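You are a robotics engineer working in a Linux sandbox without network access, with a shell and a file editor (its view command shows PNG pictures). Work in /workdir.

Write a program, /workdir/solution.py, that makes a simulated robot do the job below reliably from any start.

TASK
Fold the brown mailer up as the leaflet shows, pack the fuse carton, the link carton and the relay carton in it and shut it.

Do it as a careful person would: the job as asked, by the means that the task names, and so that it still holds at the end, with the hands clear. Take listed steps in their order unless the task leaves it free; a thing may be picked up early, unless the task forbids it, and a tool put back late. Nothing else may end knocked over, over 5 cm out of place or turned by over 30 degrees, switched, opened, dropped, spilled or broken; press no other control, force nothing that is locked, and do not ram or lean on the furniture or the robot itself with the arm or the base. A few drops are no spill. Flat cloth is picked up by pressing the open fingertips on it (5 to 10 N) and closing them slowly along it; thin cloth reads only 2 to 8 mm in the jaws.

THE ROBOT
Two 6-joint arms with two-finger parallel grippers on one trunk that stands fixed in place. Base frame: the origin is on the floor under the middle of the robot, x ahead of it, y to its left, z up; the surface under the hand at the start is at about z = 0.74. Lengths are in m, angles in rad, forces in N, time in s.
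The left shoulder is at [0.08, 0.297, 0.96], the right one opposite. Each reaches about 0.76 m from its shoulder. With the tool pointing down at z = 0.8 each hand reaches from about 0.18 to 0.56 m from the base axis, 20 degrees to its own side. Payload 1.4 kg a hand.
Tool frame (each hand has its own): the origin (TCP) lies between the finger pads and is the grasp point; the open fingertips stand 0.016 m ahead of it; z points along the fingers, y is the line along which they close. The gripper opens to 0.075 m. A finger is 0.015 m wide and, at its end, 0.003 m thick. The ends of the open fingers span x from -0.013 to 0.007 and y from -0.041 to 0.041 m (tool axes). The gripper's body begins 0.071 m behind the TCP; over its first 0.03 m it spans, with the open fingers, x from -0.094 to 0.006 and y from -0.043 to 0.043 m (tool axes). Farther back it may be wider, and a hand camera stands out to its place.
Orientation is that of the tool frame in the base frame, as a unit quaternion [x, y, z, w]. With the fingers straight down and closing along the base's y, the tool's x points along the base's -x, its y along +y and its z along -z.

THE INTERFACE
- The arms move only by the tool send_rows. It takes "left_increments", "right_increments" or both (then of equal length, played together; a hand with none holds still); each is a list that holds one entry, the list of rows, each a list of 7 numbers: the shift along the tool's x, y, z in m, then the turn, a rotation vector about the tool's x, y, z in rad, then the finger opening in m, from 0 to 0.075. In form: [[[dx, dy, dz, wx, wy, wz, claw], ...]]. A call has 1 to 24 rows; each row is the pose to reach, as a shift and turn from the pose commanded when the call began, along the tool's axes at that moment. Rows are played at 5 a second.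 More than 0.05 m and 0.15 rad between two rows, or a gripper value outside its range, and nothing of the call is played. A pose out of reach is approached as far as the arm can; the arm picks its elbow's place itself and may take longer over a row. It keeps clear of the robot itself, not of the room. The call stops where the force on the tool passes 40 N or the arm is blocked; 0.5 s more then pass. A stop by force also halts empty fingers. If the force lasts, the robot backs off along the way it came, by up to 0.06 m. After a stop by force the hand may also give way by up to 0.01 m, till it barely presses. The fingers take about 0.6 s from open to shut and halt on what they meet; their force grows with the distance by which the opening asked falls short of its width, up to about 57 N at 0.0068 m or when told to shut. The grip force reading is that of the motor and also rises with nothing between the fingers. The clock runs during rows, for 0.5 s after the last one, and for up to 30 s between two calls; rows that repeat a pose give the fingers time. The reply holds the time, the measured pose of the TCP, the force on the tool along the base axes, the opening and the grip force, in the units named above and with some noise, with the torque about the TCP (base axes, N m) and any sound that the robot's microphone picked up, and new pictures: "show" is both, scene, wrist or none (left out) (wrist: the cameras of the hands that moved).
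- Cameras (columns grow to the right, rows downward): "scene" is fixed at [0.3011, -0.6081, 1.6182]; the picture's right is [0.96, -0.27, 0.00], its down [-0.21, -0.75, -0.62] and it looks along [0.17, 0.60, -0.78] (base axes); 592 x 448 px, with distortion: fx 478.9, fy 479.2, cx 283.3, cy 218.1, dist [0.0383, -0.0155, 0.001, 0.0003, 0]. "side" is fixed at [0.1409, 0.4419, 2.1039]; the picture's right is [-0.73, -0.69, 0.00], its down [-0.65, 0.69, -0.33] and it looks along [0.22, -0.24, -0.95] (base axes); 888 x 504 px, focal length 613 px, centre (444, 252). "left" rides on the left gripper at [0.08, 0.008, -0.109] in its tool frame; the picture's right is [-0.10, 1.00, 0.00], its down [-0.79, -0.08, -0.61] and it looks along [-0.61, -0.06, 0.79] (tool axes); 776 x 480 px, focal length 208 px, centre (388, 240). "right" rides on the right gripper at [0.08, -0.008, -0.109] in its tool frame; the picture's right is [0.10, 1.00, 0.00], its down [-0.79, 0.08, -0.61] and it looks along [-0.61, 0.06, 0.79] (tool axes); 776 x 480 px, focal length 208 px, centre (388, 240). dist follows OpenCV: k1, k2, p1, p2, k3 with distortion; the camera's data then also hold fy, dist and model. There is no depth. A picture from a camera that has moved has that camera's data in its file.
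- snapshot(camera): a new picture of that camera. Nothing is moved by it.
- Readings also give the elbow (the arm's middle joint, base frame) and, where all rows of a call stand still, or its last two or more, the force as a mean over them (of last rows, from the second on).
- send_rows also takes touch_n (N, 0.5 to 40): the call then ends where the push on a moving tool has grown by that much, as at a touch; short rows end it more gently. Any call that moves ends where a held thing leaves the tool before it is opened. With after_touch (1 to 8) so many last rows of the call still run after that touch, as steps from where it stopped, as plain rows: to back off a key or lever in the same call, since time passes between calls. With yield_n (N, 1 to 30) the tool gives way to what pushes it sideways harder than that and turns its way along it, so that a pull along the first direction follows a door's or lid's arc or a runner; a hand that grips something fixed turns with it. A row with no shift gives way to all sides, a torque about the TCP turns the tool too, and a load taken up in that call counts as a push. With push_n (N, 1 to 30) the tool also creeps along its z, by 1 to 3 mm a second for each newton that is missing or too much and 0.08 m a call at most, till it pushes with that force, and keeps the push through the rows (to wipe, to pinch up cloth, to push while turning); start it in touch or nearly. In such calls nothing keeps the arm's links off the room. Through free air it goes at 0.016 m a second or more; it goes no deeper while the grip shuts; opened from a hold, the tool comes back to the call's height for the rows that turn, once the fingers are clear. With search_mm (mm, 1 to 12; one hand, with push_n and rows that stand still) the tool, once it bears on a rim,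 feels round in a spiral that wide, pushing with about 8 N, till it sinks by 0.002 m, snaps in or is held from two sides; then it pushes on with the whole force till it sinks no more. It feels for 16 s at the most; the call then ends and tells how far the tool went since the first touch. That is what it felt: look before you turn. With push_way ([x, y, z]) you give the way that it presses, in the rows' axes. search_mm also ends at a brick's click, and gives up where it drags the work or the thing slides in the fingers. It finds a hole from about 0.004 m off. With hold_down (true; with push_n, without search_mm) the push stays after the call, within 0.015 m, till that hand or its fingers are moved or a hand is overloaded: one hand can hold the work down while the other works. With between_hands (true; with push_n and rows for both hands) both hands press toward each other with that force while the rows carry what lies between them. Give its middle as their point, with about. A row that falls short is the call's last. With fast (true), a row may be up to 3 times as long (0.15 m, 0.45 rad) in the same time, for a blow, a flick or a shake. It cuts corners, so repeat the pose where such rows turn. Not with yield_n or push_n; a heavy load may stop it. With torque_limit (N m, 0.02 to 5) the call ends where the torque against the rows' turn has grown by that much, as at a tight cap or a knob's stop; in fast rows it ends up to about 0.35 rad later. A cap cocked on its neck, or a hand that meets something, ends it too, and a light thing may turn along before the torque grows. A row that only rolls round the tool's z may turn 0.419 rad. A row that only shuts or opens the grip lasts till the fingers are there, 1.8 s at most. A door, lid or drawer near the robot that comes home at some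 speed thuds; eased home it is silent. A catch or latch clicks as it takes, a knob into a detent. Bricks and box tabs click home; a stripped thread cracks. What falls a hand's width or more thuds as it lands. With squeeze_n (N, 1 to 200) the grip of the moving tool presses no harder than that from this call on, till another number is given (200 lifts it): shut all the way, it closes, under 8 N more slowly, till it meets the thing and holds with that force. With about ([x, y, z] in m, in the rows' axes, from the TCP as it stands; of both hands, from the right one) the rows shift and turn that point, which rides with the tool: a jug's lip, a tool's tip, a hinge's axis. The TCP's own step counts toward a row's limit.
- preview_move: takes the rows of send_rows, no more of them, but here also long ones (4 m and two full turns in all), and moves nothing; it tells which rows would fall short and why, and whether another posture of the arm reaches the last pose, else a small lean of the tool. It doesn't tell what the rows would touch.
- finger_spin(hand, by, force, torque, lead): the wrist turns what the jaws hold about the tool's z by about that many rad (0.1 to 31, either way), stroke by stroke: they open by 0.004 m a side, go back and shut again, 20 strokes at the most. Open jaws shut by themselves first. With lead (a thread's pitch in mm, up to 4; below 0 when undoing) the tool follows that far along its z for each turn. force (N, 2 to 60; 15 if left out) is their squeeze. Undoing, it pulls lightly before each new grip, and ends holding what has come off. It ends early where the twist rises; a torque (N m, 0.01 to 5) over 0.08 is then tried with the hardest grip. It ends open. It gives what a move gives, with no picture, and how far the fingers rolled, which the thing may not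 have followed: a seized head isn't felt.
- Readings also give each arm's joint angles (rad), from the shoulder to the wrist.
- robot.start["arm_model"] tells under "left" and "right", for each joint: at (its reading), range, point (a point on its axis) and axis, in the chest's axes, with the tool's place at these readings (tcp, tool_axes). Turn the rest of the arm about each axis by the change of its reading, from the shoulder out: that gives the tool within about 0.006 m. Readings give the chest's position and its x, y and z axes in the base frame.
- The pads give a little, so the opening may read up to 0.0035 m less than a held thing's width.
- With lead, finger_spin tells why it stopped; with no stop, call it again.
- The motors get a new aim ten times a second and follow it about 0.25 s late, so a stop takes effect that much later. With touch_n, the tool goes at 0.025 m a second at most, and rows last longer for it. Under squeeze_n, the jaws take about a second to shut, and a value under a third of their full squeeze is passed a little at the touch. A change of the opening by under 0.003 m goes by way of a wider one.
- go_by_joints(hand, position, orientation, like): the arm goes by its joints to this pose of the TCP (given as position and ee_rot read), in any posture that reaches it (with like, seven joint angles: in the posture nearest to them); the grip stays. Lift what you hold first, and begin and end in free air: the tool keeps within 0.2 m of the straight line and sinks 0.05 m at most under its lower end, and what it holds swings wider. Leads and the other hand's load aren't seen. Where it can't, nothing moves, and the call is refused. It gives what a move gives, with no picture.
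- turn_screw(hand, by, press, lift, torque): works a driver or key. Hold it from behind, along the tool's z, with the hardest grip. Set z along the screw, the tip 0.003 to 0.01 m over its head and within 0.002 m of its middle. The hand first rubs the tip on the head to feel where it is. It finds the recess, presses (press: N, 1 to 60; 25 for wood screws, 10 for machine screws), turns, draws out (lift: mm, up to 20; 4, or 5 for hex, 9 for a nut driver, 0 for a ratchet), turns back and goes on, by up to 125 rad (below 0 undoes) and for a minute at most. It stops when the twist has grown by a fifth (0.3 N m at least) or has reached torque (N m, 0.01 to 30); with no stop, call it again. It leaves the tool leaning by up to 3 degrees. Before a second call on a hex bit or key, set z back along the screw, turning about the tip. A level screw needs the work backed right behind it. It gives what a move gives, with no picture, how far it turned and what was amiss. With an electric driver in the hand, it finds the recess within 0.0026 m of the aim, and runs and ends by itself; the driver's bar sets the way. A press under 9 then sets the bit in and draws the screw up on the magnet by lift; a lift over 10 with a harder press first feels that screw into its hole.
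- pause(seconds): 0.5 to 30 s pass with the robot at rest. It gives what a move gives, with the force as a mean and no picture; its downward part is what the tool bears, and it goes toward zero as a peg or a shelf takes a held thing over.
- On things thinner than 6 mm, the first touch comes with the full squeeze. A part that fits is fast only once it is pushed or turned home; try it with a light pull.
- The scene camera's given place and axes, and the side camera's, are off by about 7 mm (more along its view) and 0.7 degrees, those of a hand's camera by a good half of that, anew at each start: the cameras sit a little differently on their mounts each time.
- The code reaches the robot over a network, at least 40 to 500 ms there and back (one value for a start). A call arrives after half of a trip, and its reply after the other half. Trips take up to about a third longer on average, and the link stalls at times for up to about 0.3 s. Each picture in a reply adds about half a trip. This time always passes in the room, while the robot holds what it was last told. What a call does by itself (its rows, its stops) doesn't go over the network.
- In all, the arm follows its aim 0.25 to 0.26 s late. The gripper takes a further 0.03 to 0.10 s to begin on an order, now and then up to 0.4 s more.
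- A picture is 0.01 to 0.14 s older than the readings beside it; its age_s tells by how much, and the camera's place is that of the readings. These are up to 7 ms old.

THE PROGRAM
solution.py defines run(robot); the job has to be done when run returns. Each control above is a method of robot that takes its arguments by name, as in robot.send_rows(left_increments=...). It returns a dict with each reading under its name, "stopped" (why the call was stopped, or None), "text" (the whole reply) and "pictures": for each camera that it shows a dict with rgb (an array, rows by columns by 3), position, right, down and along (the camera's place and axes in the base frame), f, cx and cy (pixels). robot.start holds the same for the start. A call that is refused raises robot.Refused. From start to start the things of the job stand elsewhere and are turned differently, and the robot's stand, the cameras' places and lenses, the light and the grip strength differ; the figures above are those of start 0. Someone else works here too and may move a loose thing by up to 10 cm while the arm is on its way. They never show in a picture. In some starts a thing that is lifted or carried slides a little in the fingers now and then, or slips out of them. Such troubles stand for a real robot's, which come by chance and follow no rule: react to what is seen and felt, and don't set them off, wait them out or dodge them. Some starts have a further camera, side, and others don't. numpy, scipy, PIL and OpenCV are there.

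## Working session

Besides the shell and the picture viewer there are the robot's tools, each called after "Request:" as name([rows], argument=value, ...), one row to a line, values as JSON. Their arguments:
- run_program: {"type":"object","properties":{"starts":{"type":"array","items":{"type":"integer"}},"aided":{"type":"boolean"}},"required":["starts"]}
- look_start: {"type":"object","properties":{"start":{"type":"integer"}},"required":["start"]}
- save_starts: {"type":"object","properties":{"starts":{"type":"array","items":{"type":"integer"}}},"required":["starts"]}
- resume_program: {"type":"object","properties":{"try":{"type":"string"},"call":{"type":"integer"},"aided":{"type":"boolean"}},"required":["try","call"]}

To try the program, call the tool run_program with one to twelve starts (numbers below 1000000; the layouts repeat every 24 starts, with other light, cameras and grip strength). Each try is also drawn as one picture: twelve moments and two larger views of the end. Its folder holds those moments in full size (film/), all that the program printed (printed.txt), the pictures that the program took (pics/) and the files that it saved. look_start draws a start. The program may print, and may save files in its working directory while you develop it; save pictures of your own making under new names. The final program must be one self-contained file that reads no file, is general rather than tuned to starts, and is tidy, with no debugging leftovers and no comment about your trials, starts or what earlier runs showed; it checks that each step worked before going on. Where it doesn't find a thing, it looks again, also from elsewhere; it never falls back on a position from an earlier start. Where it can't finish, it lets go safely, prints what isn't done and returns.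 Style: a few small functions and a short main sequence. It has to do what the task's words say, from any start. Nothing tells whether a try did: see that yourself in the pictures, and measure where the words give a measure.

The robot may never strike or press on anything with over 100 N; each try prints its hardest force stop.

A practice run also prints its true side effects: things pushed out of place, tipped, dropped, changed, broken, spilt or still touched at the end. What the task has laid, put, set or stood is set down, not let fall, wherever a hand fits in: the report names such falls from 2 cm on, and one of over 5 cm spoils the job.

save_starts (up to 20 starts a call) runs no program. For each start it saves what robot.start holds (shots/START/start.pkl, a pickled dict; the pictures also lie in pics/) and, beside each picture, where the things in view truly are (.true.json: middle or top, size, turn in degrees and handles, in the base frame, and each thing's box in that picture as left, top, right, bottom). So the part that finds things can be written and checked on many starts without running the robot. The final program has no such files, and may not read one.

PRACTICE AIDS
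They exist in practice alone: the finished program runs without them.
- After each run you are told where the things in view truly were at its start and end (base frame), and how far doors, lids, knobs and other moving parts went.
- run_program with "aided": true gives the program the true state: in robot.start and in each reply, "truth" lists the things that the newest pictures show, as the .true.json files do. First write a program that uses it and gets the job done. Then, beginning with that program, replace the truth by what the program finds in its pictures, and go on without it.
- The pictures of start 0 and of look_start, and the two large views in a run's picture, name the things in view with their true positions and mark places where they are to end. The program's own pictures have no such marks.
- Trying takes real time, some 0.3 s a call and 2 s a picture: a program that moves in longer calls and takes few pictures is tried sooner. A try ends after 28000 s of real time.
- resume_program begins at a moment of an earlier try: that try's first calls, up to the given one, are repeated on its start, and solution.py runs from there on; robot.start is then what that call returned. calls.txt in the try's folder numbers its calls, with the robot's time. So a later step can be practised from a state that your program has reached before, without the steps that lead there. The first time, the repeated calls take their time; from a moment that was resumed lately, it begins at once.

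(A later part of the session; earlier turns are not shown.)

```bash
cd /workdir && cat src/50_fold.py src/90_main.py && cat f.sh b.sh exp/f1.py
```

```text
FRICTION = 0.65


class Worker:
    """A hand at the mailer. Its steps are given from the mailer's middle: x to the hand's own side, y away."""

    def __init__(self, mailer, side, heading=-90):
        self.mailer, self.cell, self.hand = mailer, mailer.cell, mailer.cell.hands[side]
        self.side, self.heading, self.flip = side, heading, np.diag([1, side, 1, 1])

    @property
    def other(self):
        return Worker(self.mailer, -self.side, self.heading)

    @property
    def frame(self):
        return self.mailer.pose @ pose(axes=turn(Z, -90 - self.heading)) @ np.diag([self.side, 1, 1, 1])

    def placed(self, step):
        step = moved(self.frame, step)
        return Step(step.pose @ self.flip, step.gap, step.push * np.repeat([1, self.side], 3))

    def local(self, tool):
        return inv(self.frame) @ tool @ self.flip

    def move(self, *steps, **options):
        self.cell.move({self.hand: [self.placed(step) for step in steps]}, **options)

    def look(self, expect=()):
        self.mailer.look("scene", self.hand.name, expect=expect)

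    def look_down(self, expect):
        """Look from above the mailer, where panels that stand out from it show against the table."""
        self.cell.swing({self.hand: self.placed(touch(np.array([50, -40, 235]), pointing(110, 15), 16 * Z))})
        self.look(expect)

    def approach(self, step):
        """Swing to a step near the mailer, look from there, and follow if it has been moved meanwhile."""
        for _ in range(3):
            self.cell.swing({self.hand: self.placed(step)})
            self.look()
            if norm(offset(self.hand.step.pose, self.placed(step).pose)[:3]) < 15:
                return
        raise Trouble("the mailer does not stay in its place")

    def shift(self, *shifts, gap=None, **options):
        """Stop pressing, then go to places given from where the hand is."""
        here = Step(self.local(self.hand.step.pose), self.hand.gap if gap is None else gap)
        self.move(here, here, *[shifted(here, shift) for shift in shifts], **options)

    def pinch(self, step):
        self.move(step._replace(gap=0), settle=3, squeeze_n=200)
        self.check_pinch()

    def check_pinch(self):
        require(1.2 < self.hand.opening < 6, "the fingers do not hold the card")


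def shifted(step, shift):
    return Step(pose(shift) @ step.pose, step.gap)


def toward(angle):
    return turn(-Y, angle) @ X


def leaning(angle, tilt=35):
    """Tool axes for fingers that lie flat on a panel which has risen by this angle."""
    return turn(-Y, angle - 90) @ pointing(90, tilt)


def arc(start, end):
    return np.linspace(start, end, int(abs(end - start) / 7) + 2)


def through(shape, *stages):
    """The steps that shape gives as its numbers pass through the stages."""
    return [shape(*stage) for pair in zip(stages, stages[1:]) for stage in np.linspace(*pair, 6)[1:]]


def rest(cell, *hands, out=370):
    cell.swing({hand: Step(pose([300, -hand.side * out, 960], pointing(0, 0)), 60) for hand in hands or cell.hands.values()})


def survey(mailer):
    """Find the blank, and picture it from postures like those of the work to come."""
    cell, shots = mailer.cell, []
    postures = [((230, 0, 110), leaning(90, 28)), ((190, 0, 90), leaning(40)), ((150, 60, 110), pointing(134, 38, -120)),
                ((60, -20, 90), leaning(90)), ((40, 0, 90), leaning(122)), ((25, -59, 90), pointing(180, 33)),
                ((60, -60, 100), pointing(90, 0)), ((200, -90, 180), pointing(100, 5))]
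    rest(cell)
    views = cell.views()
    mailer.pose = lying(400, 0, -90)
    for worker in Worker(mailer, -1), Worker(mailer, 1):
        for place, axes in postures:
            cell.swing({worker.hand: worker.placed(touch(np.array(place), axes, 16 * Z, 60))})
            shots.append((*cell.views(worker.hand.name), worker.hand, worker.hand.joints))
        rest(cell, worker.hand)
    scene, = cell.views("scene")
    require(np.mean(scene.table[views[0].card]) < 0.004, "the blank has been moved meanwhile")
    mailer.find(views)
    calibrate(cell, mailer, scene, shots)


def press(worker, place, axes, gap, force):
    steps = [touch(place, axes, (6, 0, 16), gap, -push * Z) for push in (0, force)]
    worker.cell.swing({worker.hand: worker.placed(shifted(steps[0], 90 * Z))})
    worker.move(shifted(steps[0], 6 * Z))
    worker.move(*steps, speed=15)


def glide(middle, way, degrees):
    """Stages of a turn about a point which at the same time goes its way."""
    return [pose(share * way) @ hinge(middle, Z, share * degrees) for share in np.linspace(0, 1, 12)]


def upright(hand, place):
    """The steepest tool axes with which the arm reaches a place on the table."""
    way = (place - hand.chain.points[0])[:2]
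    heading = np.degrees(np.arctan2(way[1], way[0]))
    return pointing(heading, max(-8, (norm(way) - 440) / 4.3), -heading)


def press_tracks(cell, stages):
    """The ways of two small panels, one for each hand, that stay in easy reach for as many stages as can be."""
    small, front = both_halves([(127, -88), (135, 0), (203, 0), (127, 88), (118, 185), (0, 265)]), (0, -85)

    def tracks(spots):
        pair = np.array([[carry(stage, (*spot, CARD)) for stage in stages] for spot in spots])
        reach = np.max([norm((track - hand.chain.points[0])[:, :2], axis=1) for track, hand in zip(pair, cell.hands.values())], 0)
        count = np.cumprod((reach < 520) & (np.min(pair, 0)[:, 0] > 345) & ((pair[0] - pair[1])[:, 1] > 170)).sum()
        return ((count - 1) / (3 if front in spots else 1), -reach.max()), pair[:, :count]

    _, best = max(map(tracks, product([*small, front], repeat=2)), key=lambda rated: rated[0])
    require(best.shape[1] > 1, "the blank cannot be reached with both hands")
    return best


def drag(mailer, way, degrees):
    """Slide and turn the flat blank under the fingertips of both hands."""
    cell, paths = mailer.cell, {}
    stages = [stage @ mailer.pose for stage in glide(carry(mailer.pose, MIDDLE), way, degrees)]
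    for hand, places in zip(cell.hands.values(), press_tracks(cell, stages)):
        pushes = [8 * (FRICTION * step / (norm(step) + 0.05) - Z) for step in np.diff(places, axis=0, append=places[-1:])]
        paths[hand] = [touch(place, upright(hand, place), (3, 0, 16), 0, push) for place, push in zip(places, pushes)]
    cell.swing({hand: shifted(path[0], 70 * Z) for hand, path in paths.items()})
    cell.move({hand: [shifted(path[0], 6 * Z)] for hand, path in paths.items()})
    cell.move({hand: [shifted(path[0], 0 * Z), *path] for hand, path in paths.items()}, speed=25)
    cell.move({hand: [shifted(path[-1], height * Z) for height in (0, 90)] for hand, path in paths.items()})
    note(f" drag {len(places)} aimed {stages[len(places) - 1][:2, 3].round()} {heading_of(stages[len(places) - 1]):.0f}")


def sideways(side, out):
    """The pose at which the front wall faces one hand and the lid the other."""
    return lying(403, -side * out, 90 - 90 * side)


def line_up(mailer, side):
    """Bring the blank near, then turn it sideways. It lags behind the fingers, most of all when pushed away."""
    def beyond(change, lag):
        return change * (1.05 + lag / (norm(change) + 5))

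    goal = pose(-11 * X) @ sideways(side, 45) @ hinge(MIDDLE, Z, 14 * side)
    for _ in range(9):
        mailer.search()
        way, degrees = carry(goal, MIDDLE) - carry(mailer.pose, MIDDLE), heading_of(goal @ inv(mailer.pose))
        if abs(way[0]) < 30 and abs(way[1]) < 22 and abs(degrees) < 16:
            return rest(mailer.cell)
        degrees *= norm(way) < 70
        drag(mailer, beyond(way, 10) + abs(degrees) / 5 * X, beyond(degrees, 8))
    raise Trouble("the blank does not follow the fingers")


def span(worker, crease, width, now):
    """Grip a panel between its crease and its edge and tip it up, so that the edge stays off the table."""
    x, y, _ = crease = crease + CARD / 2 * Z
    width = (width * toward(now) + CARD / 2 * toward(now - 90))[0]
    gap, wide = width + 7, min(75, width + 12)

    def at_edge(clear, push=0 * Z):
        return touch(np.array([x + width + clear, y, 0]), leaning(84, 14), (6, -gap / 2, 16), gap, push)

    def at_crease(tip, order, down, share=1):
        """One fingertip holds the crease down with its share of the force while the hand tips about it."""
        spread = order if order == gap else np.interp(tip, [9, 26], [gap - 2, width])
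        force = down * Z + np.interp(tip, [-2.6, 6, 30, 50], [0, 5.5, 5.5, 1]) * toward(tip)
        return touch(crease - np.interp(tip, [9, 26], [inside, inside - 3.5]) * X, leaning(90 + tip, 14),
                     (6, spread / 2, 16), order, -force, (6, spread * (share - 0.5), 16))

    worker.approach(shifted(at_edge(5), 65 * Z))
    worker.move(shifted(at_edge(5), 6 * Z))
    worker.move(at_edge(5, -2 * Z), at_edge(-2, -2 * Z - 2 * X), speed=20, settle=1)
    inside = x + 2 - carry(worker.local(worker.hand.at), (6, gap / 2, 16))[0]
    angle = next((tip for tip in np.arange(52 - now, 25, -2) if worker.hand.reaches(worker.placed(at_crease(tip + 6, 0, 0)))), 25)
    with suppress(Trouble):
        worker.move(at_crease(-2.6, gap, 4, 0.5), at_crease(-2.6, gap, 13, 0.85), settle=2)
        for down, share, squeeze in (13, 0.85, 9), (20, 0.9, 9), (20, 0.9, 17):
            worker.move(at_crease(-2.6, 0, down, share), settle=1, squeeze_n=squeeze)
        note(" span closed")
        worker.move(*[at_crease(tip, 0, 20) for tip in (-2, -1.2, -0.4, 0.4, 1.2, 3, 6, 9, 13, 17, *arc(21, angle))], speed=40)
        note(f" span {angle:.0f} inside {inside:.0f} g {worker.hand.opening - width:.1f}")
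        if worker.hand.opening > width - 12:
            worker.move(*[at_crease(angle - 12, order, down) for order, down in [(0, 15), (wide, 7), (wide, 0)]], speed=40)
    worker.shift(15 * Z, speed=40, squeeze_n=200)
    worker.move(shifted(at_edge(5), 65 * Z))


def on_card(crease, angle, reach, force=0 * Z):
    """The fingers pinching a panel that stands at an angle, so far from its crease."""
    return touch(crease + reach * toward(angle), leaning(angle), 16 * Z, 0, force)


def take_edge(worker, name, crease, width):
    """Tip a flat panel up, get the outer finger under it and pinch it. Gives how far from the crease."""
    angles, reach = worker.mailer.angles, width - 24
    for _ in range(5):
        if angles[name] + angles["back"] < 18:
            span(worker, crease * [1, 1, 0] + CARD / 2 * Z, width, max(0, angles[name]))
            worker.look({name: angles[name] + 12})
    now = angles[name] + angles["back"]
    require(now >= 18, "the edge stays on the table")
    ready, way = on_card(crease, max(38, now - 12), reach), 35 * (X if now < 50 else toward(now))
    ready = ready._replace(gap=2 * (reach * toward(38)[2] - 8) / toward(38)[0])
    worker.cell.swing({worker.hand: worker.placed(shifted(ready, way + 45 * Z))})
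    worker.move(shifted(ready, way), ready, speed=40)
    worker.pinch(ready)
    note("scoop")
    return reach


def work_crease(worker, steps, seconds, **options):
    """Card springs back: bend the panel far over and let the crease set there."""
    worker.move(*steps, **options)
    for waited in range(0, seconds, 30):
        worker.cell.pause(min(30, seconds - waited))
    note("over")


def let_go(worker, gap=26, back=60):
    worker.shift(0 * Z, -back * worker.local(worker.hand.at)[:3, 2], gap=gap, speed=60)
    note(" left")


def tow(worker, goal):
    """Slide the mailer to a pose by the wall that the hand pinches."""
    mailer, hand = worker.mailer, worker.hand
    stages = glide(mailer.pose[:3, 3], (goal - mailer.pose)[:3, 3], heading_of(goal @ inv(mailer.pose)))
    worker.cell.move({hand: [moved(stage, hand.step) for stage in stages]})
    mailer.pose = goal


def raise_front(mailer, side):
    worker, crease = Worker(mailer, side, 90 - 90 * side), np.array([59, 28, CARD / 2])
    mailer.loose = ["front"]
    reach = take_edge(worker, "front", crease, 62.7)
    over = [on_card(crease, angle, reach, -angle / 35 * Z) for angle in arc(84, 139)]
    work_crease(worker, [on_card(crease, angle, reach, -2 * Z) for angle in arc(38, 84)] + over, 60)
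    worker.move(*over[::-1])
    tow(worker, sideways(side, -62))
    let_go(worker)
    worker.look_down({"front": 83})
    require(mailer.angles["front"] > 70, "the front wall has sprung back")
    rest(worker.cell, worker.hand)


def raise_back(mailer, side):
    """The back wall is led by the tuck flap, at the far end of the lid, while the other hand holds the floor down."""
    worker, crease = Worker(mailer, side, 90 + 90 * side), np.array([59, 0, CARD / 2])
    mailer.loose, now = ["front", "tuck"], max(0, mailer.angles["back"])
    reach = take_edge(worker, "tuck", crease + 177.2 * toward(now), 57.1)
    mailer.loose.append("back")

    def lift(angle, force=0):
        return on_card(crease + 177.2 * toward(angle), np.interp(angle, [48, 142], [38, 112]), reach,
                       1.5 * toward(angle + 90) - force * toward(angle))

    press(worker.other, np.array([20, -10, CARD]), leaning(74, 16), 0, 12)
    worker.move(*[lift(angle) for angle in arc(now + 3, 98)], lift(98, 5))
    note(" 98")
    worker.other.shift(75 * toward(80), [140, 0, 80])
    rest(worker.cell, worker.other.hand)
    over = [lift(angle, np.interp(angle, [98, 125], [5, 3])) for angle in arc(98, 142)]
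    work_crease(worker, over, 60)
    worker.move(*over[::-1], *[lift(angle, 3) for angle in arc(98, 84)])
    let_go(worker)
    worker.shift([-130, 0, 10])
    mailer.look(expect={"back": 79, "tuck": -7})
    require(mailer.angles["back"] > 60, "the back wall has sprung back")


def front_grip(gap=0, force=0):
    return touch(np.array([25, -59, 40]), pointing(180, 33), 16 * Z, gap, -force * Z)


def release(mailer):
    if mailer.holder:
        let_go(Worker(mailer, mailer.holder.side))
        rest(mailer.cell, mailer.holder)
        mailer.holder = None


def hold_front(worker):
    """Pinch the front wall, press it to the table, and bring the mailer before the robot if it lies elsewhere."""
    def ready():
        return moved(hinge(-59 * Y, X, 90 - mailer.angles["front"]), front_grip(30))

    def in_place():
        return norm((mailer.pose - station)[:, 3]) < 25 and abs(heading_of(mailer.pose @ inv(station))) < 8

    mailer, station = worker.mailer, lying(420, 0, -90)
    if mailer.holder is not worker.hand:
        release(mailer)
        worker.approach(shifted(ready(), 60 * Z))
        worker.move(ready(), speed=60)
        worker.pinch(ready())
        mailer.holder = worker.hand
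        worker.move(front_grip(0, 8))
        note(" hold front")
    if not in_place():
        worker.move(front_grip(0, 1))
        tow(worker, station)
        worker.move(front_grip(0, 8))
        mailer.look()
        require(in_place(), "the mailer has not come along")


def fold_ear(worker, name):
    """Lead an ear round its upright crease with a fingertip."""
    wall, crease, axis, _ = PANELS[name, 1]
    along, force, axes = (-89, 0, pointing(190, 35)) if wall == "front" else (89, 0.7, pointing(134, 38, -120))
    angles = worker.mailer.angles

    def lead(angle, clear=6):
        frame = panel_frames(angles)[wall] @ hinge(crease, axis, angle)
        spot = np.interp(angle, [0, 60], [147, 139]), along, -clear
        return touch(carry(frame, spot), axes, 16 * Z, 0, force * angle / 150 * frame[:3, 2])

    hold_front(worker.other)
    worker.approach(shifted(lead(0, 30), [70, 0, 60]))
    worker.move(shifted(lead(0, 30), 40 * X), lead(0, 30))
    work_crease(worker, [lead(angle) for angle in arc(0, 152)], 20, speed=50)
    worker.move(*[lead(angle) for angle in arc(152, 70)], speed=50)
    worker.shift([70, -10, 40])
    worker.look({(name, worker.side): 88})
    require(angles[name, worker.side] > 45, f"the {name} has sprung back")


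def tuck_grip(back, lid, tuck, gap=0, force=0):
    """The fingers at the corner of the tuck flap, nodding with it as far as the wrist allows."""
    frames, nod = panel_frames({"back": back, "lid": lid, "tuck": tuck}), back + lid + tuck - 90
    axes = turn(X, min(max(4 - nod / 2, nod), 82 - 0.6 * lid)) @ pointing(180, 42)
    return touch(carry(frames["tuck"], (56, 273, CARD / 2)), axes, 16 * Z, gap, -force * frames["lid"][:3, 1])


def pinch_tuck(worker):
    """Take the lid by the corner of its tuck flap and draw it upright."""
    now = [worker.mailer.angles[name] for name in ("back", "lid", "tuck")]
    drawn = 90, 0, max(0, now[2])
    worker.approach(shifted(tuck_grip(now[0], min(0, now[1]), now[2], 70), [90, -20, 0]))
    worker.move(shifted(tuck_grip(*now, 70), 60 * X), tuck_grip(*now, 70), *through(tuck_grip, (*now, 30), (*drawn, 30)), speed=60)
    worker.pinch(tuck_grip(*drawn))
    worker.move(tuck_grip(*drawn, force=5), speed=40)
    note(" upright")


def raise_side(worker):
    """Lift the mailer so that the fingers get under a side flap, set it down again and lead the flap up to the ears."""
    def under(angle):
        """At first the flap's edge rests on the sloping back of the shut fingers, then their tip leads it."""
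        edge, slope = [103.4, 0, CARD / 2] + 130 * toward(angle) + CARD / 2 * toward(angle - 90), max(angle, 49)
        tip = edge - np.interp(angle, [12, 50], [20, 25]) * toward(slope) + 3.5 * toward(slope - 90)
        return touch(tip + np.interp(angle, [30, 80], [-42, -15]) * Y, leaning(33, 25), 16 * Z)

    worker.approach(shifted(under(12), [40, 0, 50]))
    worker.other.move(front_grip(), moved(pose(32 * Z) @ hinge(np.array([25, 0, 40]), Y, 3), front_grip()))
    note("lifted")
    worker.move(shifted(under(12), 40 * X), under(12), speed=50)
    worker.other.move(front_grip(), front_grip(0, 14), speed=50)
    note("down")
    worker.move(*[under(angle) for angle in arc(12, 90)], speed=60)
    note(" under")
    worker.look({("outer", worker.side): 84})
    require(worker.mailer.angles["outer", worker.side] > 55, "the side flap has not come up")
    worker.move(*through(astride_side, (90, 83, 43, 33, 22), (90, 128, 47, 40, 22)), speed=50)
    note(" 135")
    worker.move(*through(astride_side, (90, 128, 47, 40, 22), (90, 136, 55, 46, 10), (80, 153, 53, 44, 8), (70, 166, 50, 42, 6)), speed=50)
    note("prebent")


def astride_side(outer, inner, reach, lean, clear=4.5, force=0):
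    """One finger so far down the inner wall, the other behind the outer wall, as these point at their angles."""
    top, outward = [103.4, -5, CARD / 2] + 63 * toward(outer) + 3.4 * toward(outer + 90), toward(outer - 90)
    tip = top + reach * toward(inner) + 4.5 * toward(inner - 90)
    gap = np.clip(((top - tip) @ outward + clear) / (toward(lean - 90) @ outward), 1, 75)
    return touch(tip, leaning(lean, 25), (0, gap / 2, 16), gap, -force * Z, (0, gap / 2, 4))


def close_walls(worker):
    """Squeeze the inner wall against the outer one and stroke it down. Tells whether its tabs have slid that far over the floor."""
    wide, eased, shut = (90, 246, 58, 88, 4.5), (90, 266, 55, 89, 5), False
    worker.move(astride_side(*wide), speed=30)
    note(" steep")
    for _ in range(3):
        worker.move(*through(astride_side, eased if shut else wide, (90, 266, 48, 90, 4.7), (90, 270, 49, 90, 4.2)), speed=10, settle=2)
        note(" home")
        if shut := worker.hand.opening < 15:
            worker.move(astride_side(90, 270, 55, 90, 4.2), speed=10, settle=1)
            note(" slid")
        worker.move(astride_side(*eased if shut else wide), settle=2)
        note(" eased")
        if worker.cell.clicks:
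            break
    return shut


ON_TOP, PRESSING = (90, 213, 17, 33, 6, 0), (90, 213, 17, 33, 6, 25)
OFF_TOP = [astride_side(*ON_TOP)] + [shifted(astride_side(90, 195, 20, 35, 10), shift) for shift in (3 * Z, [60, -20, 50])]


def seat_tabs(worker):
    """Bring the inner wall round till its tabs spring into their slots, then press them home by the wall top."""
    steep = 90, 246, 50, 79, 4.5, 0
    worker.move(*through(astride_side, (90, 190, 38, 52, 4.5, 0), (90, 232, 47, 66, 4.5, 0), steep), speed=50)
    for _ in range(3):
        last = PRESSING if close_walls(worker) else ON_TOP
        worker.move(astride_side(*steep), *through(astride_side, steep, (90, 222, 35, 53, 6, 0), ON_TOP, last), speed=50, settle=2)
        note("pressed")
        if worker.cell.clicks:
            break
        worker.move(*through(astride_side, last, (90, 236, 15, 58, 4.5, 8), steep), speed=20)
    worker.move(*OFF_TOP, speed=60)


def flatten_top(worker):
    """Once both sides hold the ears low, the wall top that was rolled first can be pressed right down."""
    release(worker.mailer)
    worker.approach(OFF_TOP[-1])
    worker.move(*OFF_TOP[::-1], *through(astride_side, ON_TOP, PRESSING), speed=40, settle=5)
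    note("flattened")
    require(worker.hand.lag < 15, "the fingers have slid off the wall top")
    worker.move(*OFF_TOP, speed=60)
    note(" off")


def roll_side(worker):
    """Roll a side flap over the ears. For the first one the other hand draws the back wall upright, so that its ear lies low."""
    mailer, holder = worker.mailer, worker.other
    outer, rim, inner = [(name, worker.side) for name in ("outer", "rim", "inner")]
    rolled = dict.fromkeys((outer, rim, inner), 90)
    hold_front(holder)
    if mailer.angles[inner]:
        worker.approach(shifted(astride_side(55, 160, 42, 35, 14), [40, 0, 60]))
        worker.move(shifted(astride_side(55, 160, 42, 35, 14), [30, 0, 20]), astride_side(70, 166, 50, 42, 6), speed=50)
    else:
        raise_side(worker)
    mailer.angles.update({outer: 74, rim: 80, inner: 10})
    if mailer.angles["inner", holder.side]:
        worker.cell.pause(15)
    else:
        release(mailer)
        pinch_tuck(holder)
    worker.move(*through(astride_side, (70, 166, 50, 42, 6), (82, 174, 44, 46, 5), (90, 190, 38, 52, 4.5)), speed=50)
    note(" astride 190")
    mailer.angles.update({outer: 52, rim: 55, inner: 60})
    seat_tabs(worker)
    if not mailer.holder:
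        let_go(holder, 40, 50)
        rest(worker.cell, holder.hand)
    mailer.loose = ["lid"]
    mailer.angles.update({"back": 87, "front": 87, "tuck": -1, ("front ear", worker.side): 90, ("back ear", worker.side): 90})
    worker.look_down(rolled)
    require(worker.cell.clicks or mailer.angles[outer] > 82, "the tabs have not gone home")
    mailer.angles.update(rolled)
    worker.cell.clicks = 0
    rest(worker.cell, worker.hand)


def withdraw(cell, hand):
    """Put back a carton that the hand carries, let go of anything else, and back out of the work."""
    if hand.berth and hand.opening > 15:
        cell.move({hand: [shifted(hand.step, (hand.berth.pose[2, 3] + 79 - hand.step.pose[2, 3]) * Z)]})
        set_down(cell, hand, hand.berth, 79, 20)
    here, hand.berth = Step(hand.step.pose, min(75, hand.opening + 20)), None
    if here.pose[2, 3] < 940 or here.pose[0, 3] > 340:
        out = shifted(here, -60 * here.pose[:3, 2])
        for step in here, out, shifted(out, [0, -40 * hand.side, max(0, 870 - out.pose[2, 3])]):
            cell.move({hand: [step]}, speed=60, settle=1, squeeze_n=200)


def attempt(mailer, work, *arguments):
    """Do a piece of work; where it goes wrong, back off, look for the mailer and begin again."""
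    cell = mailer.cell
    for number in range(4):
        try:
            if number and work is not survey:
                mailer.search()
            return work(*arguments)
        except (Trouble, cell.robot.Refused) as trouble:
            print(f"{work.__name__}: {trouble}")
        mailer.holder = None
        for hand, move in product(cell.hands.values(), (withdraw, rest)):
            with suppress(Trouble, cell.robot.Refused):
                move(cell, hand)
    raise Trouble(f"{work.__name__} keeps going wrong")


def fold_up(mailer, do):
    do(survey, mailer)
    for carton in CARTONS:
        do(park, mailer, carton)
    side = 1 if abs(heading_of(mailer.pose)) < 90 else -1
    first, second = Worker(mailer, side), Worker(mailer, -side)
    do(line_up, mailer, side)
    do(raise_front, mailer, side)
    do(raise_back, mailer, -side)
    do(hold_front, second)
    for worker, name in product((first, second), ("back ear", "front ear")):
        do(fold_ear, worker, name)
    for worker in second, first:
        do(roll_side, worker)
    do(flatten_top, second)


def fill(mailer, do):
    for carton in CARTONS:
        do(pack, mailer, carton)


def close(mailer, do):
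    left, right = Worker(mailer, -1), Worker(mailer, 1)
    do(fold_wing, right)
    do(fold_wing, left)
    do(shut, left)


def run(robot):
    mailer = Mailer(Cell(robot))
    stages = {"folding the mailer up": fold_up, "packing the cartons": fill, "shutting the mailer": close}
    for done, stage in enumerate(stages.values()):
        try:
            stage(mailer, partial(attempt, mailer))
        except Trouble as trouble:
            print(f"Stopped, as {trouble}. Not done: {', '.join(list(stages)[done:])}.")
            return
    print("The mailer is folded, packed and shut.")
#!/bin/bash
# f.sh "exp files" fake-args...
cd /workdir; ./b.sh exp/dev.py $1 >/dev/null; shift; python3 t/fake.py "$@" | grep -v '^[a-z_]*: '; cut -c1-170 /tmp/fake/log.txt | grep -v "^ *$" | tail -${N:-45}
#!/bin/bash
cd /workdir; cat src/*.py "$@" > solution.py; python3 -m py_compile solution.py; date
def go():
    m=fresh(front=83,back=78,tuck=-7,frontEL=90,frontER=90,backEL=86,backER=86); L,R=Worker(m,-1),Worker(m,1)
    if os.environ.get('SW'): L,R=R,L
    roll_side(R); note(" one"); roll_side(L); note(" two"); flatten_top(R); rest(m.cell); note(" rest")
```

```bash
cd /workdir && cat src/10_kin.py src/20_model.py src/25_view.py src/30_arm.py
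```

```text
import re
from collections import namedtuple
from contextlib import suppress
from functools import partial
from itertools import product

import cv2
import numpy as np
from numpy.linalg import inv, norm
from scipy.ndimage import map_coordinates
from scipy.optimize import least_squares
from scipy.spatial.transform import Rotation

TABLE = 740.0
X, Y, Z = np.eye(3)
WRIST = np.array([-44, 0, -166])


def turn(axis, degrees):
    return cv2.Rodrigues(np.radians(degrees) * np.asarray(axis, float))[0]


def pose(place=(0, 0, 0), axes=np.eye(3)):
    result = np.eye(4)
    result[:3, :3], result[:3, 3] = axes, place
    return result


def lying(x, y, heading):
    return pose([x, y, TABLE], turn(Z, heading))


def heading_of(frame):
    return np.degrees(np.arctan2(frame[1, 0], frame[0, 0]))


def hinge(point, axis, degrees):
    axes = turn(axis, degrees)
    return pose(point - axes @ point, axes)


def carry(frame, points):
    return np.asarray(points, float) @ frame[:3, :3].T + frame[:3, 3]


def nudge(six):
    return pose(six[:3], cv2.Rodrigues(np.asarray(six[3:], float))[0])


def offset(start, end):
    """Shift and rotation vector from one pose to another, in the axes of the first."""
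    step = np.linalg.inv(start) @ end
    return np.r_[step[:3, 3], Rotation.from_matrix(step[:3, :3]).as_rotvec()]


class Chain:
    """Kinematics of one arm."""

    def __init__(self, model, chest):
        self.used = [i for i, (low, high) in enumerate(model["range"]) if high > low]
        self.home = np.array(model["at"])[self.used]
        self.limits = np.array(model["range"])[self.used] + [0.01, -0.01]
        self.points = 1000 * (np.array(model["point"])[self.used] + chest)
        axes = np.array(model["axis"])[self.used]
        self.axes = axes / np.linalg.norm(axes, axis=1)[:, None]
        self.tool = pose(1000 * (np.array(model["tcp"]) + chest),
                         Rotation.from_matrix(np.transpose(model["tool_axes"])).as_matrix())

    def links(self, joints):
        frame, frames = np.eye(4), []
        for point, axis, angle in zip(self.points, self.axes, np.degrees(joints - self.home)):
            frame = frame @ hinge(point, axis, angle)
            frames.append(frame)
        return np.array(frames)

    def forward(self, joints):
        """The tool's pose and its Jacobian."""
        frames = self.links(joints)
        tool = frames[-1] @ self.tool
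        axes = np.einsum("nij,nj->ni", frames[:, :3, :3], self.axes)
        points = np.einsum("nij,nj->ni", frames[:, :3, :3], self.points) + frames[:, :3, 3]
        return tool, np.c_[np.cross(axes, tool[:3, 3] - points), axes].T

    def guess(self, goal):
        """The start posture, swung round toward a pose."""
        now, then = [np.arctan2(*(carry(p, WRIST) - self.points[0])[1::-1]) for p in (self.tool, goal)]
        return np.r_[self.home[0] + self.axes[0, 2] * (then - now), self.home[1:5], 0]

    def inverse(self, goal, joints, bend=lambda joints: joints, slack=0.12):
        """Joint angles for a pose of the tool, or None. With a joint at the end of its range the tool may lean by slack."""
        for _ in range(40):
            tool, jacobian = self.forward(bend(joints))
            miss = (offset(tool, goal).reshape(2, 3) @ tool[:3, :3].T).ravel()
            step = np.linalg.lstsq(jacobian, miss, rcond=1e-7)[0]
            step = np.linalg.lstsq(jacobian * (np.clip(joints + step, *self.limits.T) != joints), miss, rcond=1e-7)[0]
            if abs(step).max() < 5e-5:
                return joints if norm(miss[:3]) < 0.5 and norm(miss[3:]) < slack else None
            joints = np.clip(joints + step * min(1, 0.4 / abs(step).max()), *self.limits.T)
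        return None


def pointing(heading, tilt, roll=0):
    """Tool axes: the fingers lean from straight down by tilt toward heading, then roll."""
    return turn(Z, heading) @ turn(Y, 180 - tilt) @ turn(Z, -roll)


# The blank as it lies flat, in mm: x to the right, y toward the lid, z up from the table.
CARD = 3.0
MIDDLE = np.array([0, 45, CARD])


def both_halves(half):
    return half + [(-x, y) for x, y in half[::-1]]


def blank_panels():
    """name: (parent, point on the crease, axis of the crease, outline)"""
    ear = [(100, 62), (151, 62), (154.5, 66), (154.5, 104), (130, 117.5), (100, 120)]
    panels = {
        "floor": (None, (0, 0), X, both_halves([(103.4, -59), (103.4, 59)])),
        "front": ("floor", (0, -59), -X, both_halves(
            [(4, -112), (8, -115), (10, -121.7), (100, -121.7), (100, -59)])),
        "back": ("floor", (0, 59), X, both_halves([(100, 59), (100, 121.8)])),
        "lid": ("back", (0, 121.8), X, both_halves([(92, 121.8), (92, 236.2)])),
        "tuck": ("lid", (0, 236.2), X, both_halves(
            [(87.3, 236.2), (87.3, 271), (84.4, 282), (76, 290.4), (65, 293.3)])),
    }
    for side in (1, -1):
        for name, parent, crease, outline in [
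            ("front ear", "front", 100, [(x, -y) for x, y in ear[::-1]]),
            ("back ear", "back", 100, ear),
            ("outer", "floor", 103.4, [(103.4, -60), (166.4, -60), (166.4, 60), (103.4, 60)]),
            ("rim", ("outer", side), 166.4, [(166.4, -56), (173.2, -56), (173.2, 56), (166.4, 56)]),
            ("inner", ("rim", side), 173.2, [(173.2, -56), (233.5, -53), (233.5, 53), (173.2, 56)]),
            ("wing", "lid", 92, [(92, 124), (102, 126), (115, 133), (130, 148), (146, 172),
                                 (146, 211), (92, 229.5)]),
        ]:
            panels[name, side] = (parent, (side * crease, 0), -side * Y,
                                  [(side * x, y) for x, y in outline[::side]])
    return {name: (parent, np.r_[point, CARD / 2], axis, np.array(outline, float))
            for name, (parent, point, axis, outline) in panels.items()}


PANELS = blank_panels()


def panel_frames(angles):
    frames = {None: np.eye(4)}
    for name, (parent, point, axis, _) in PANELS.items():
        frames[name] = frames[parent] @ hinge(point, axis, angles.get(name, 0))
    return frames


def edge_samples():
    """Points along the edges of all panels: the panel's number, the point, and the way the edge runs."""
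    samples = []
    for number, (*_, outline) in enumerate(PANELS.values()):
        for start, way in zip(outline, np.roll(outline, -1, 0) - outline):
            count = max(1, int(norm(way) / 5))
            samples += [(number, [*(start + way * (i + 0.5) / count), 0], [*(way / norm(way)), 0]) for i in range(count)]
    return [np.array(column) for column in zip(*samples)]


EDGES = edge_samples()
SLABS = [np.array([(x, y, z) for x, y in outline for z in (0, CARD)]) for *_, outline in PANELS.values()]


def camera_pose(picture):
    axes = np.transpose([picture["right"], picture["down"], picture["along"]])
    return pose(1000 * np.array(picture["position"]), Rotation.from_matrix(axes).as_matrix())


def balanced(rgb):
    """Take a camera's colour cast out of its picture, going by the green table."""
    green = rgb[(rgb[..., 0] < 0.83 * rgb[..., 1]) & (rgb[..., 1] > 45)]
    return rgb * np.float32([0.652, 1, 0.958]) / np.median(green / green[:, 1:2], 0) if len(green) > 3000 else rgb


class View:
    """A picture, its colours, and the pose of its camera."""

    def __init__(self, picture, eye):
        self.eye = eye
        self.focal = np.array([picture["f"], picture.get("fy", picture["f"])])
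        self.centre = np.array([picture["cx"], picture["cy"]])
        self.distortion = np.array(picture.get("dist", np.zeros(5)), float)
        rgb = balanced(cv2.GaussianBlur(np.float32(picture["rgb"]), (0, 0), 0.6))
        self.hsv = cv2.cvtColor(rgb, cv2.COLOR_RGB2HSV)
        self.tint = (rgb[..., 0] - rgb[..., 1]) / (rgb.sum(2) + 20)
        self.table = (self.tint < -0.06) & self.coloured(170, 25, 0.15) & (self.hsv[..., 2] > 45)
        self.card = (self.tint > 0.035) & self.coloured(31, 12, 0.22) | (self.hsv[..., 2] < 100) & self.coloured(52, 18, 0.27)
        self.cover = np.float32(self.card) - self.table

    def coloured(self, hue, spread, saturation):
        return (abs((self.hsv[..., 0] - hue + 180) % 360 - 180) < spread) & (self.hsv[..., 1] > saturation) & (self.hsv[..., 2] > 25)

    def project(self, points, frames=np.eye(4)):
        """Pixels of points that are given in one frame, or each in its own."""
        frames = inv(self.eye) @ frames
        points = np.einsum("...ij,...j->...i", frames[..., :3, :3], points) + frames[..., :3, 3]
        flat = points[..., :2] / np.maximum(points[..., 2:], 10)
        k1, k2, p1, p2, k3 = self.distortion
        square = np.minimum((flat ** 2).sum(-1, keepdims=True), 1.5)
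        scale = 1 + square * (k1 + square * (k2 + square * k3)) + 2 * flat @ [[p2], [p1]]
        return self.centre + self.focal * (flat * scale + square * [p2, p1])

    def ground(self, pixels, height=0):
        """Where the rays through pixels come down to a height over the table."""
        flat = cv2.undistortPoints(((pixels - self.centre) / self.focal).reshape(-1, 1, 2), np.eye(3), self.distortion)
        rays = np.c_[flat[:, 0], np.ones(len(flat))] @ self.eye[:3, :3].T
        return self.eye[:3, 3] + rays * (TABLE + height - self.eye[2, 3]) / np.minimum(rays[:, 2:], -0.01)

    def silhouette(self, frames):
        mask = np.zeros(self.tint.shape, np.uint8)
        counts = [len(slab) for slab in SLABS]
        pixels = np.int32(16 * self.project(np.concatenate(SLABS), np.repeat(frames, counts, 0)))
        for corners in np.split(pixels, np.cumsum(counts[:-1])):
            cv2.fillConvexPoly(mask, cv2.convexHull(corners), 1, shift=4)
        return mask

    def overlap(self, frames):
        """How much more card than table the picture shows where the panels would be."""
        mask = self.silhouette(frames)
        return cv2.mean(self.cover, mask)[0] * cv2.countNonZero(mask)

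    def match(self, frames, reach):
        """Pair the panels' outline with nearby borders of card and table. Gives the misses as a function of frames."""
        panel, points, along = [np.concatenate([column, column]) for column in EDGES]
        low, high, ahead = [self.project(points + shift, frames[panel]) for shift in (0, CARD * Z, along)]
        normal = (ahead - low)[:, ::-1] * np.repeat([[1, -1], [-1, 1]], len(panel) // 2, 0)
        normal /= norm(normal, axis=1, keepdims=True) + 1e-9
        points = points + np.outer(((high - low) * normal).sum(1) > 0, CARD * Z)
        pixels = self.project(points, frames[panel])
        free = map_coordinates(self.silhouette(frames), (pixels + 2.5 * normal).T[::-1], order=0, cval=1) == 0
        panel, points, pixels, normal = panel[free], points[free], pixels[free], normal[free]

        steps = np.arange(-reach - 2.5, reach + 2.6, 0.5)
        line, cover = [map_coordinates(image, (pixels + steps[:, None, None] * normal).T[::-1], order=1)
                       for image in (self.tint, self.cover)]
        drop = (line[:, 4:-6] - line[:, 6:-4]) * (cover[:, :-10] - cover[:, 10:] > 1.5)
        best, found = drop.argmax(1), drop.max(1) > 0.01
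        ramp = np.take_along_axis(line, best[:, None] + np.arange(11), 1)[found]
        border = steps[best[found]] + (((ramp - ramp[:, -1:]) / (ramp[:, :1] - ramp[:, -1:])).clip(0, 1).sum(1) - 0.5) / 2
        return lambda frames: ((self.project(points[found], frames[panel[found]]) - pixels[found]) * normal[found]).sum(1) - border


def fit_edges(views, arrange, spread, reaches):
    """The numbers, likely within spread, for which the panels that arrange gives fit the borders in the views."""
    numbers, unit = np.zeros(len(spread)), np.eye(len(spread))
    for reach in reaches:
        frames = arrange(numbers * spread)
        matches = [view.match(frames, reach) for view in views]

        def misses(numbers):
            frames = arrange(numbers * spread)
            return np.concatenate([match(frames) for match in matches])

        miss, change = misses(numbers), 0 * numbers
        slopes = np.array([misses(numbers + 1e-3 * way) - miss for way in unit]) / 1e-3
        for tolerance in np.geomspace(reach, reach / 5, 6):
            weighed = slopes * 0.2 / (1 + ((miss + change @ slopes) / tolerance) ** 2)
            change = -np.linalg.solve(weighed @ slopes.T + unit, weighed @ miss + numbers)
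        numbers += change
    miss = misses(numbers)
    trace("fit", len(miss), np.median(np.r_[abs(miss), 9]).round(2), numbers.round(1) if len(numbers) == 18 else "")
    if len(miss) < 40 or np.median(abs(miss)) > 1.5:
        raise Trouble("the mailer's outline is not found in the pictures")


def climb(merit, numbers, steps):
    """Change the first numbers one after another, by ever smaller steps, as long as the merit grows."""
    best, changes = merit(numbers), np.diag(steps) @ np.eye(len(steps), len(numbers))
    for scale in (4, 2, 1):
        before = None
        while best != before:
            before = best
            for change in np.r_[changes, -changes] * scale:
                if (value := merit(numbers + change)) > best:
                    numbers, best = numbers + change, value
    return numbers


HAND_WEIGHT_AT = np.array([-35, 0, -85])
SAG = np.array([0, 1, 3.2, 3.1, 13, 7.5]) * 1e-5  # rad for each mm of lever
STIFFNESS = np.array([260, 320, 270, 24, 16, 10])  # N m for each rad

NO_PUSH = np.zeros(6)

Step = namedtuple("Step", "pose gap push", defaults=(0, NO_PUSH))


def touch(place, axes, point, gap=0, force=0 * Z, acting=None):
    """The step that brings a point of the hand to a place, pushing there or at another point."""
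    lever = axes @ (point if acting is None else acting)
    return Step(pose(place - axes @ point, axes), gap, np.r_[force, np.cross(lever, force)])


def moved(frame, step):
    return Step(frame @ step.pose, step.gap, (step.push.reshape(2, 3) @ frame[:3, :3].T).ravel())


class Trouble(Exception):
    """A step did not work."""


def require(condition, complaint):
    if not condition:
        raise Trouble(complaint)


class Hand:
    """One arm. Poses are true ones in mm; bias holds by how much its joints are misread."""

    def __init__(self, name, start):
        self.name, self.side = name, 1 if name == "right" else -1
        self.chain = Chain(start["arm_model"][name], np.array(start["chest position"]))
        self.bias, self.base = np.zeros(6), np.eye(4)
        self.gap = 1000 * start[name + "_finger_gap"]
        self.read(start)
        self.plan, self.push, self.adrift, self.berth = self.joints, NO_PUSH, False, None
        self.mount = inv(self.chain.forward(self.joints)[0]) @ camera_pose(start["pictures"][name])

    def read(self, reply):
        joints = np.array(reply[self.name + "_joint angles"])[self.chain.used]
        told = pose(1000 * np.array(reply[self.name + "_position"]),
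                    Rotation.from_quat(reply[self.name + "_ee_rot"]).as_matrix())
        exact = self.chain.inverse(told, joints)
        self.joints = joints if exact is None else exact
        self.force = np.array(reply[self.name + "_ft_force"])
        self.opening = 1000 * reply[self.name + "_finger_gap"]

    def bend(self, joints):
        """The true joint angles: misread by a bias, and sagging under the hand's weight."""
        tool, jacobian = self.chain.forward(joints)
        lever = jacobian[2] + np.cross(jacobian[3:].T, tool[:3, :3] @ HAND_WEIGHT_AT)[:, 2]
        return joints + self.bias - SAG * lever

    def true(self, joints):
        return self.base @ self.chain.forward(self.bend(joints))[0]

    @property
    def at(self):
        return self.true(self.joints)

    @property
    def step(self):
        return Step(self.true(self.plan), self.gap, self.push)

    @property
    def lag(self):
        """How far the hand is held off the place where it should be."""
        return norm((self.at - self.step.pose)[:3, 3])

    def solve(self, goal, near):
        joints = self.chain.inverse(inv(self.base) @ goal, near, self.bend)
        require(joints is not None, f"the {self.name} hand cannot reach {goal[:3, 3].round()}")
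        return joints

    def reaches(self, *steps):
        """Whether the steps can be reached with the elbow still well bent."""
        postures = (self.chain.inverse(inv(self.base) @ step.pose, self.chain.guess(step.pose), self.bend, 0.001) for step in steps)
        return all(joints is not None and joints[2] > 0.6 for joints in postures)

    def order(self, joints, push):
        """The pose to command so that the soft joints press with this force."""
        torques = self.chain.forward(joints)[1].T @ push / 1000
        return self.chain.forward(np.clip(joints + torques / STIFFNESS, *self.chain.limits.T))[0]

    def rows(self, path, counts):
        rows, joints = [], self.plan
        for last, step, count in zip(path, path[1:], counts):
            for share in np.arange(1, count + 1) / count:
                joints = self.solve(last.pose @ nudge(share * offset(last.pose, step.pose)), joints)
                rows.append((joints, step.gap, last.push + share * (step.push - last.push)))
        return rows

    def lead_in(self, joints, gap, push):
        return [(self.plan + share * (joints - self.plan), gap, share * push) for share in (0.25, 0.5, 0.75)]

    def increments(self, rows):
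        start = self.order(self.plan, self.push)
        return [(np.r_[offset(start, self.order(joints, push)), gap] / [1e3, 1e3, 1e3, 1, 1, 1, 1e3]).tolist()
                for joints, gap, push in rows]


def row_count(last, step, speed, times=1):
    way = offset(last.pose, step.pose)
    return 1 + int(times * max(norm(way[:3]) / (0.2 * speed), norm(way[3:]) / 0.12,
                               norm((step.push - last.push)[:3]) / 6))


class Cell:
    def __init__(self, robot):
        self.robot, self.reply, self.clicks = robot, robot.start, 0
        self.left, self.right = Hand("left", robot.start), Hand("right", robot.start)
        self.hands = {-1: self.left, 1: self.right}
        self.scene = camera_pose(robot.start["pictures"]["scene"])

    def take(self, reply):
        self.reply = reply
        self.clicks += reply["text"].count("click")
        for hand in self.hands.values():
            hand.read(reply)

    def pause(self, seconds):
        self.take(self.robot.pause(seconds=seconds))

    def views(self, *cameras):
        self.pause(0.5)
        eyes = {"scene": self.scene, **{hand.name: hand.at @ hand.mount for hand in self.hands.values()}}
        return [View(self.robot.snapshot(camera=name)["pictures"][name], eyes[name]) for name in cameras or eyes]

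    def move(self, paths, speed=100, settle=0, **options):
        """Take each hand through its steps on straight lines, the hands keeping pace with each other."""
        paths = {hand: [hand.step, *steps] for hand, steps in paths.items()}
        counts = np.max([[row_count(*pair, speed) for pair in zip(path, path[1:])] for path in paths.values()], 0)
        rows = {hand: hand.rows(path, counts) for hand, path in paths.items()}
        self.play({hand: own + own[-1:] * settle for hand, own in rows.items()}, options)

    def swing(self, steps):
        """Take each hand to its step through free air, all joints turning evenly."""
        ways = {hand: hand.solve(step.pose, hand.chain.guess(step.pose)) - hand.plan for hand, step in steps.items()}
        count = max(row_count(Step(hand.true(hand.plan + way * i / 8)), Step(hand.true(hand.plan + way * (i + 1) / 8)), 200, 8)
                    for hand, way in ways.items() for i in range(8))
        self.play({hand: [(hand.plan + way * (i + 1) / count, steps[hand].gap, NO_PUSH) for i in range(count)]
                   for hand, way in ways.items()}, {})
        for hand in steps:
            if hand.adrift:
                self.anchor(hand)

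    def anchor(self, hand):
        """Rows count from the last commanded pose, which a stop leaves uncertain: command one outright."""
        tool, hand.adrift = hand.order(hand.plan, NO_PUSH), False
        with suppress(self.robot.Refused):
            self.take(self.robot.go_by_joints(
                hand=hand.name, position=(tool[:3, 3] / 1000).tolist(), like=self.reply[hand.name + "_joint angles"],
                orientation=Rotation.from_matrix(tool[:3, :3]).as_quat().tolist()))

    def play(self, rows, options, stops=0):
        """Send rows, 24 at a time."""
        while any(rows.values()):
            self.take(self.robot.send_rows(
                **{hand.name + "_increments": [hand.increments(own[:24])] for hand, own in rows.items()}, **options))
            if self.reply["stopped"] or "out of reach" in self.reply["text"]:
                return self.play(self.rows_left(rows, self.reply["stopped"] or "out of reach", stops), options, stops + 1)
            for hand, own in rows.items():
                hand.plan, hand.gap, hand.push = own[:24][-1]
            rows = {hand: own[24:] for hand, own in rows.items()}

    def rows_left(self, rows, stop, stops):
        """The rows to go on with after a stop. The only harmless one is for card that slid from between open fingers."""
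        count = max(map(len, rows.values()))
        rows = {hand: rows.get(hand, count * [(hand.plan, hand.gap, hand.push)]) for hand in self.hands.values()}
        for hand in rows:
            hand.plan, hand.push, hand.adrift = hand.joints, NO_PUSH, True
        slid = re.search(r"row (\d+) \((\w+) hand\): the held thing left", stop)
        require(slid and stops < 6, stop)
        hand = getattr(self, slid[2])
        played = rows[hand][:int(slid[1])]
        require(played[-1][1] > 0, stop)
        nearest = np.argmin([norm(joints - hand.joints) for joints, *_ in played])
        return {hand: hand.lead_in(*own[nearest]) + own[nearest:] for hand, own in rows.items()}
```

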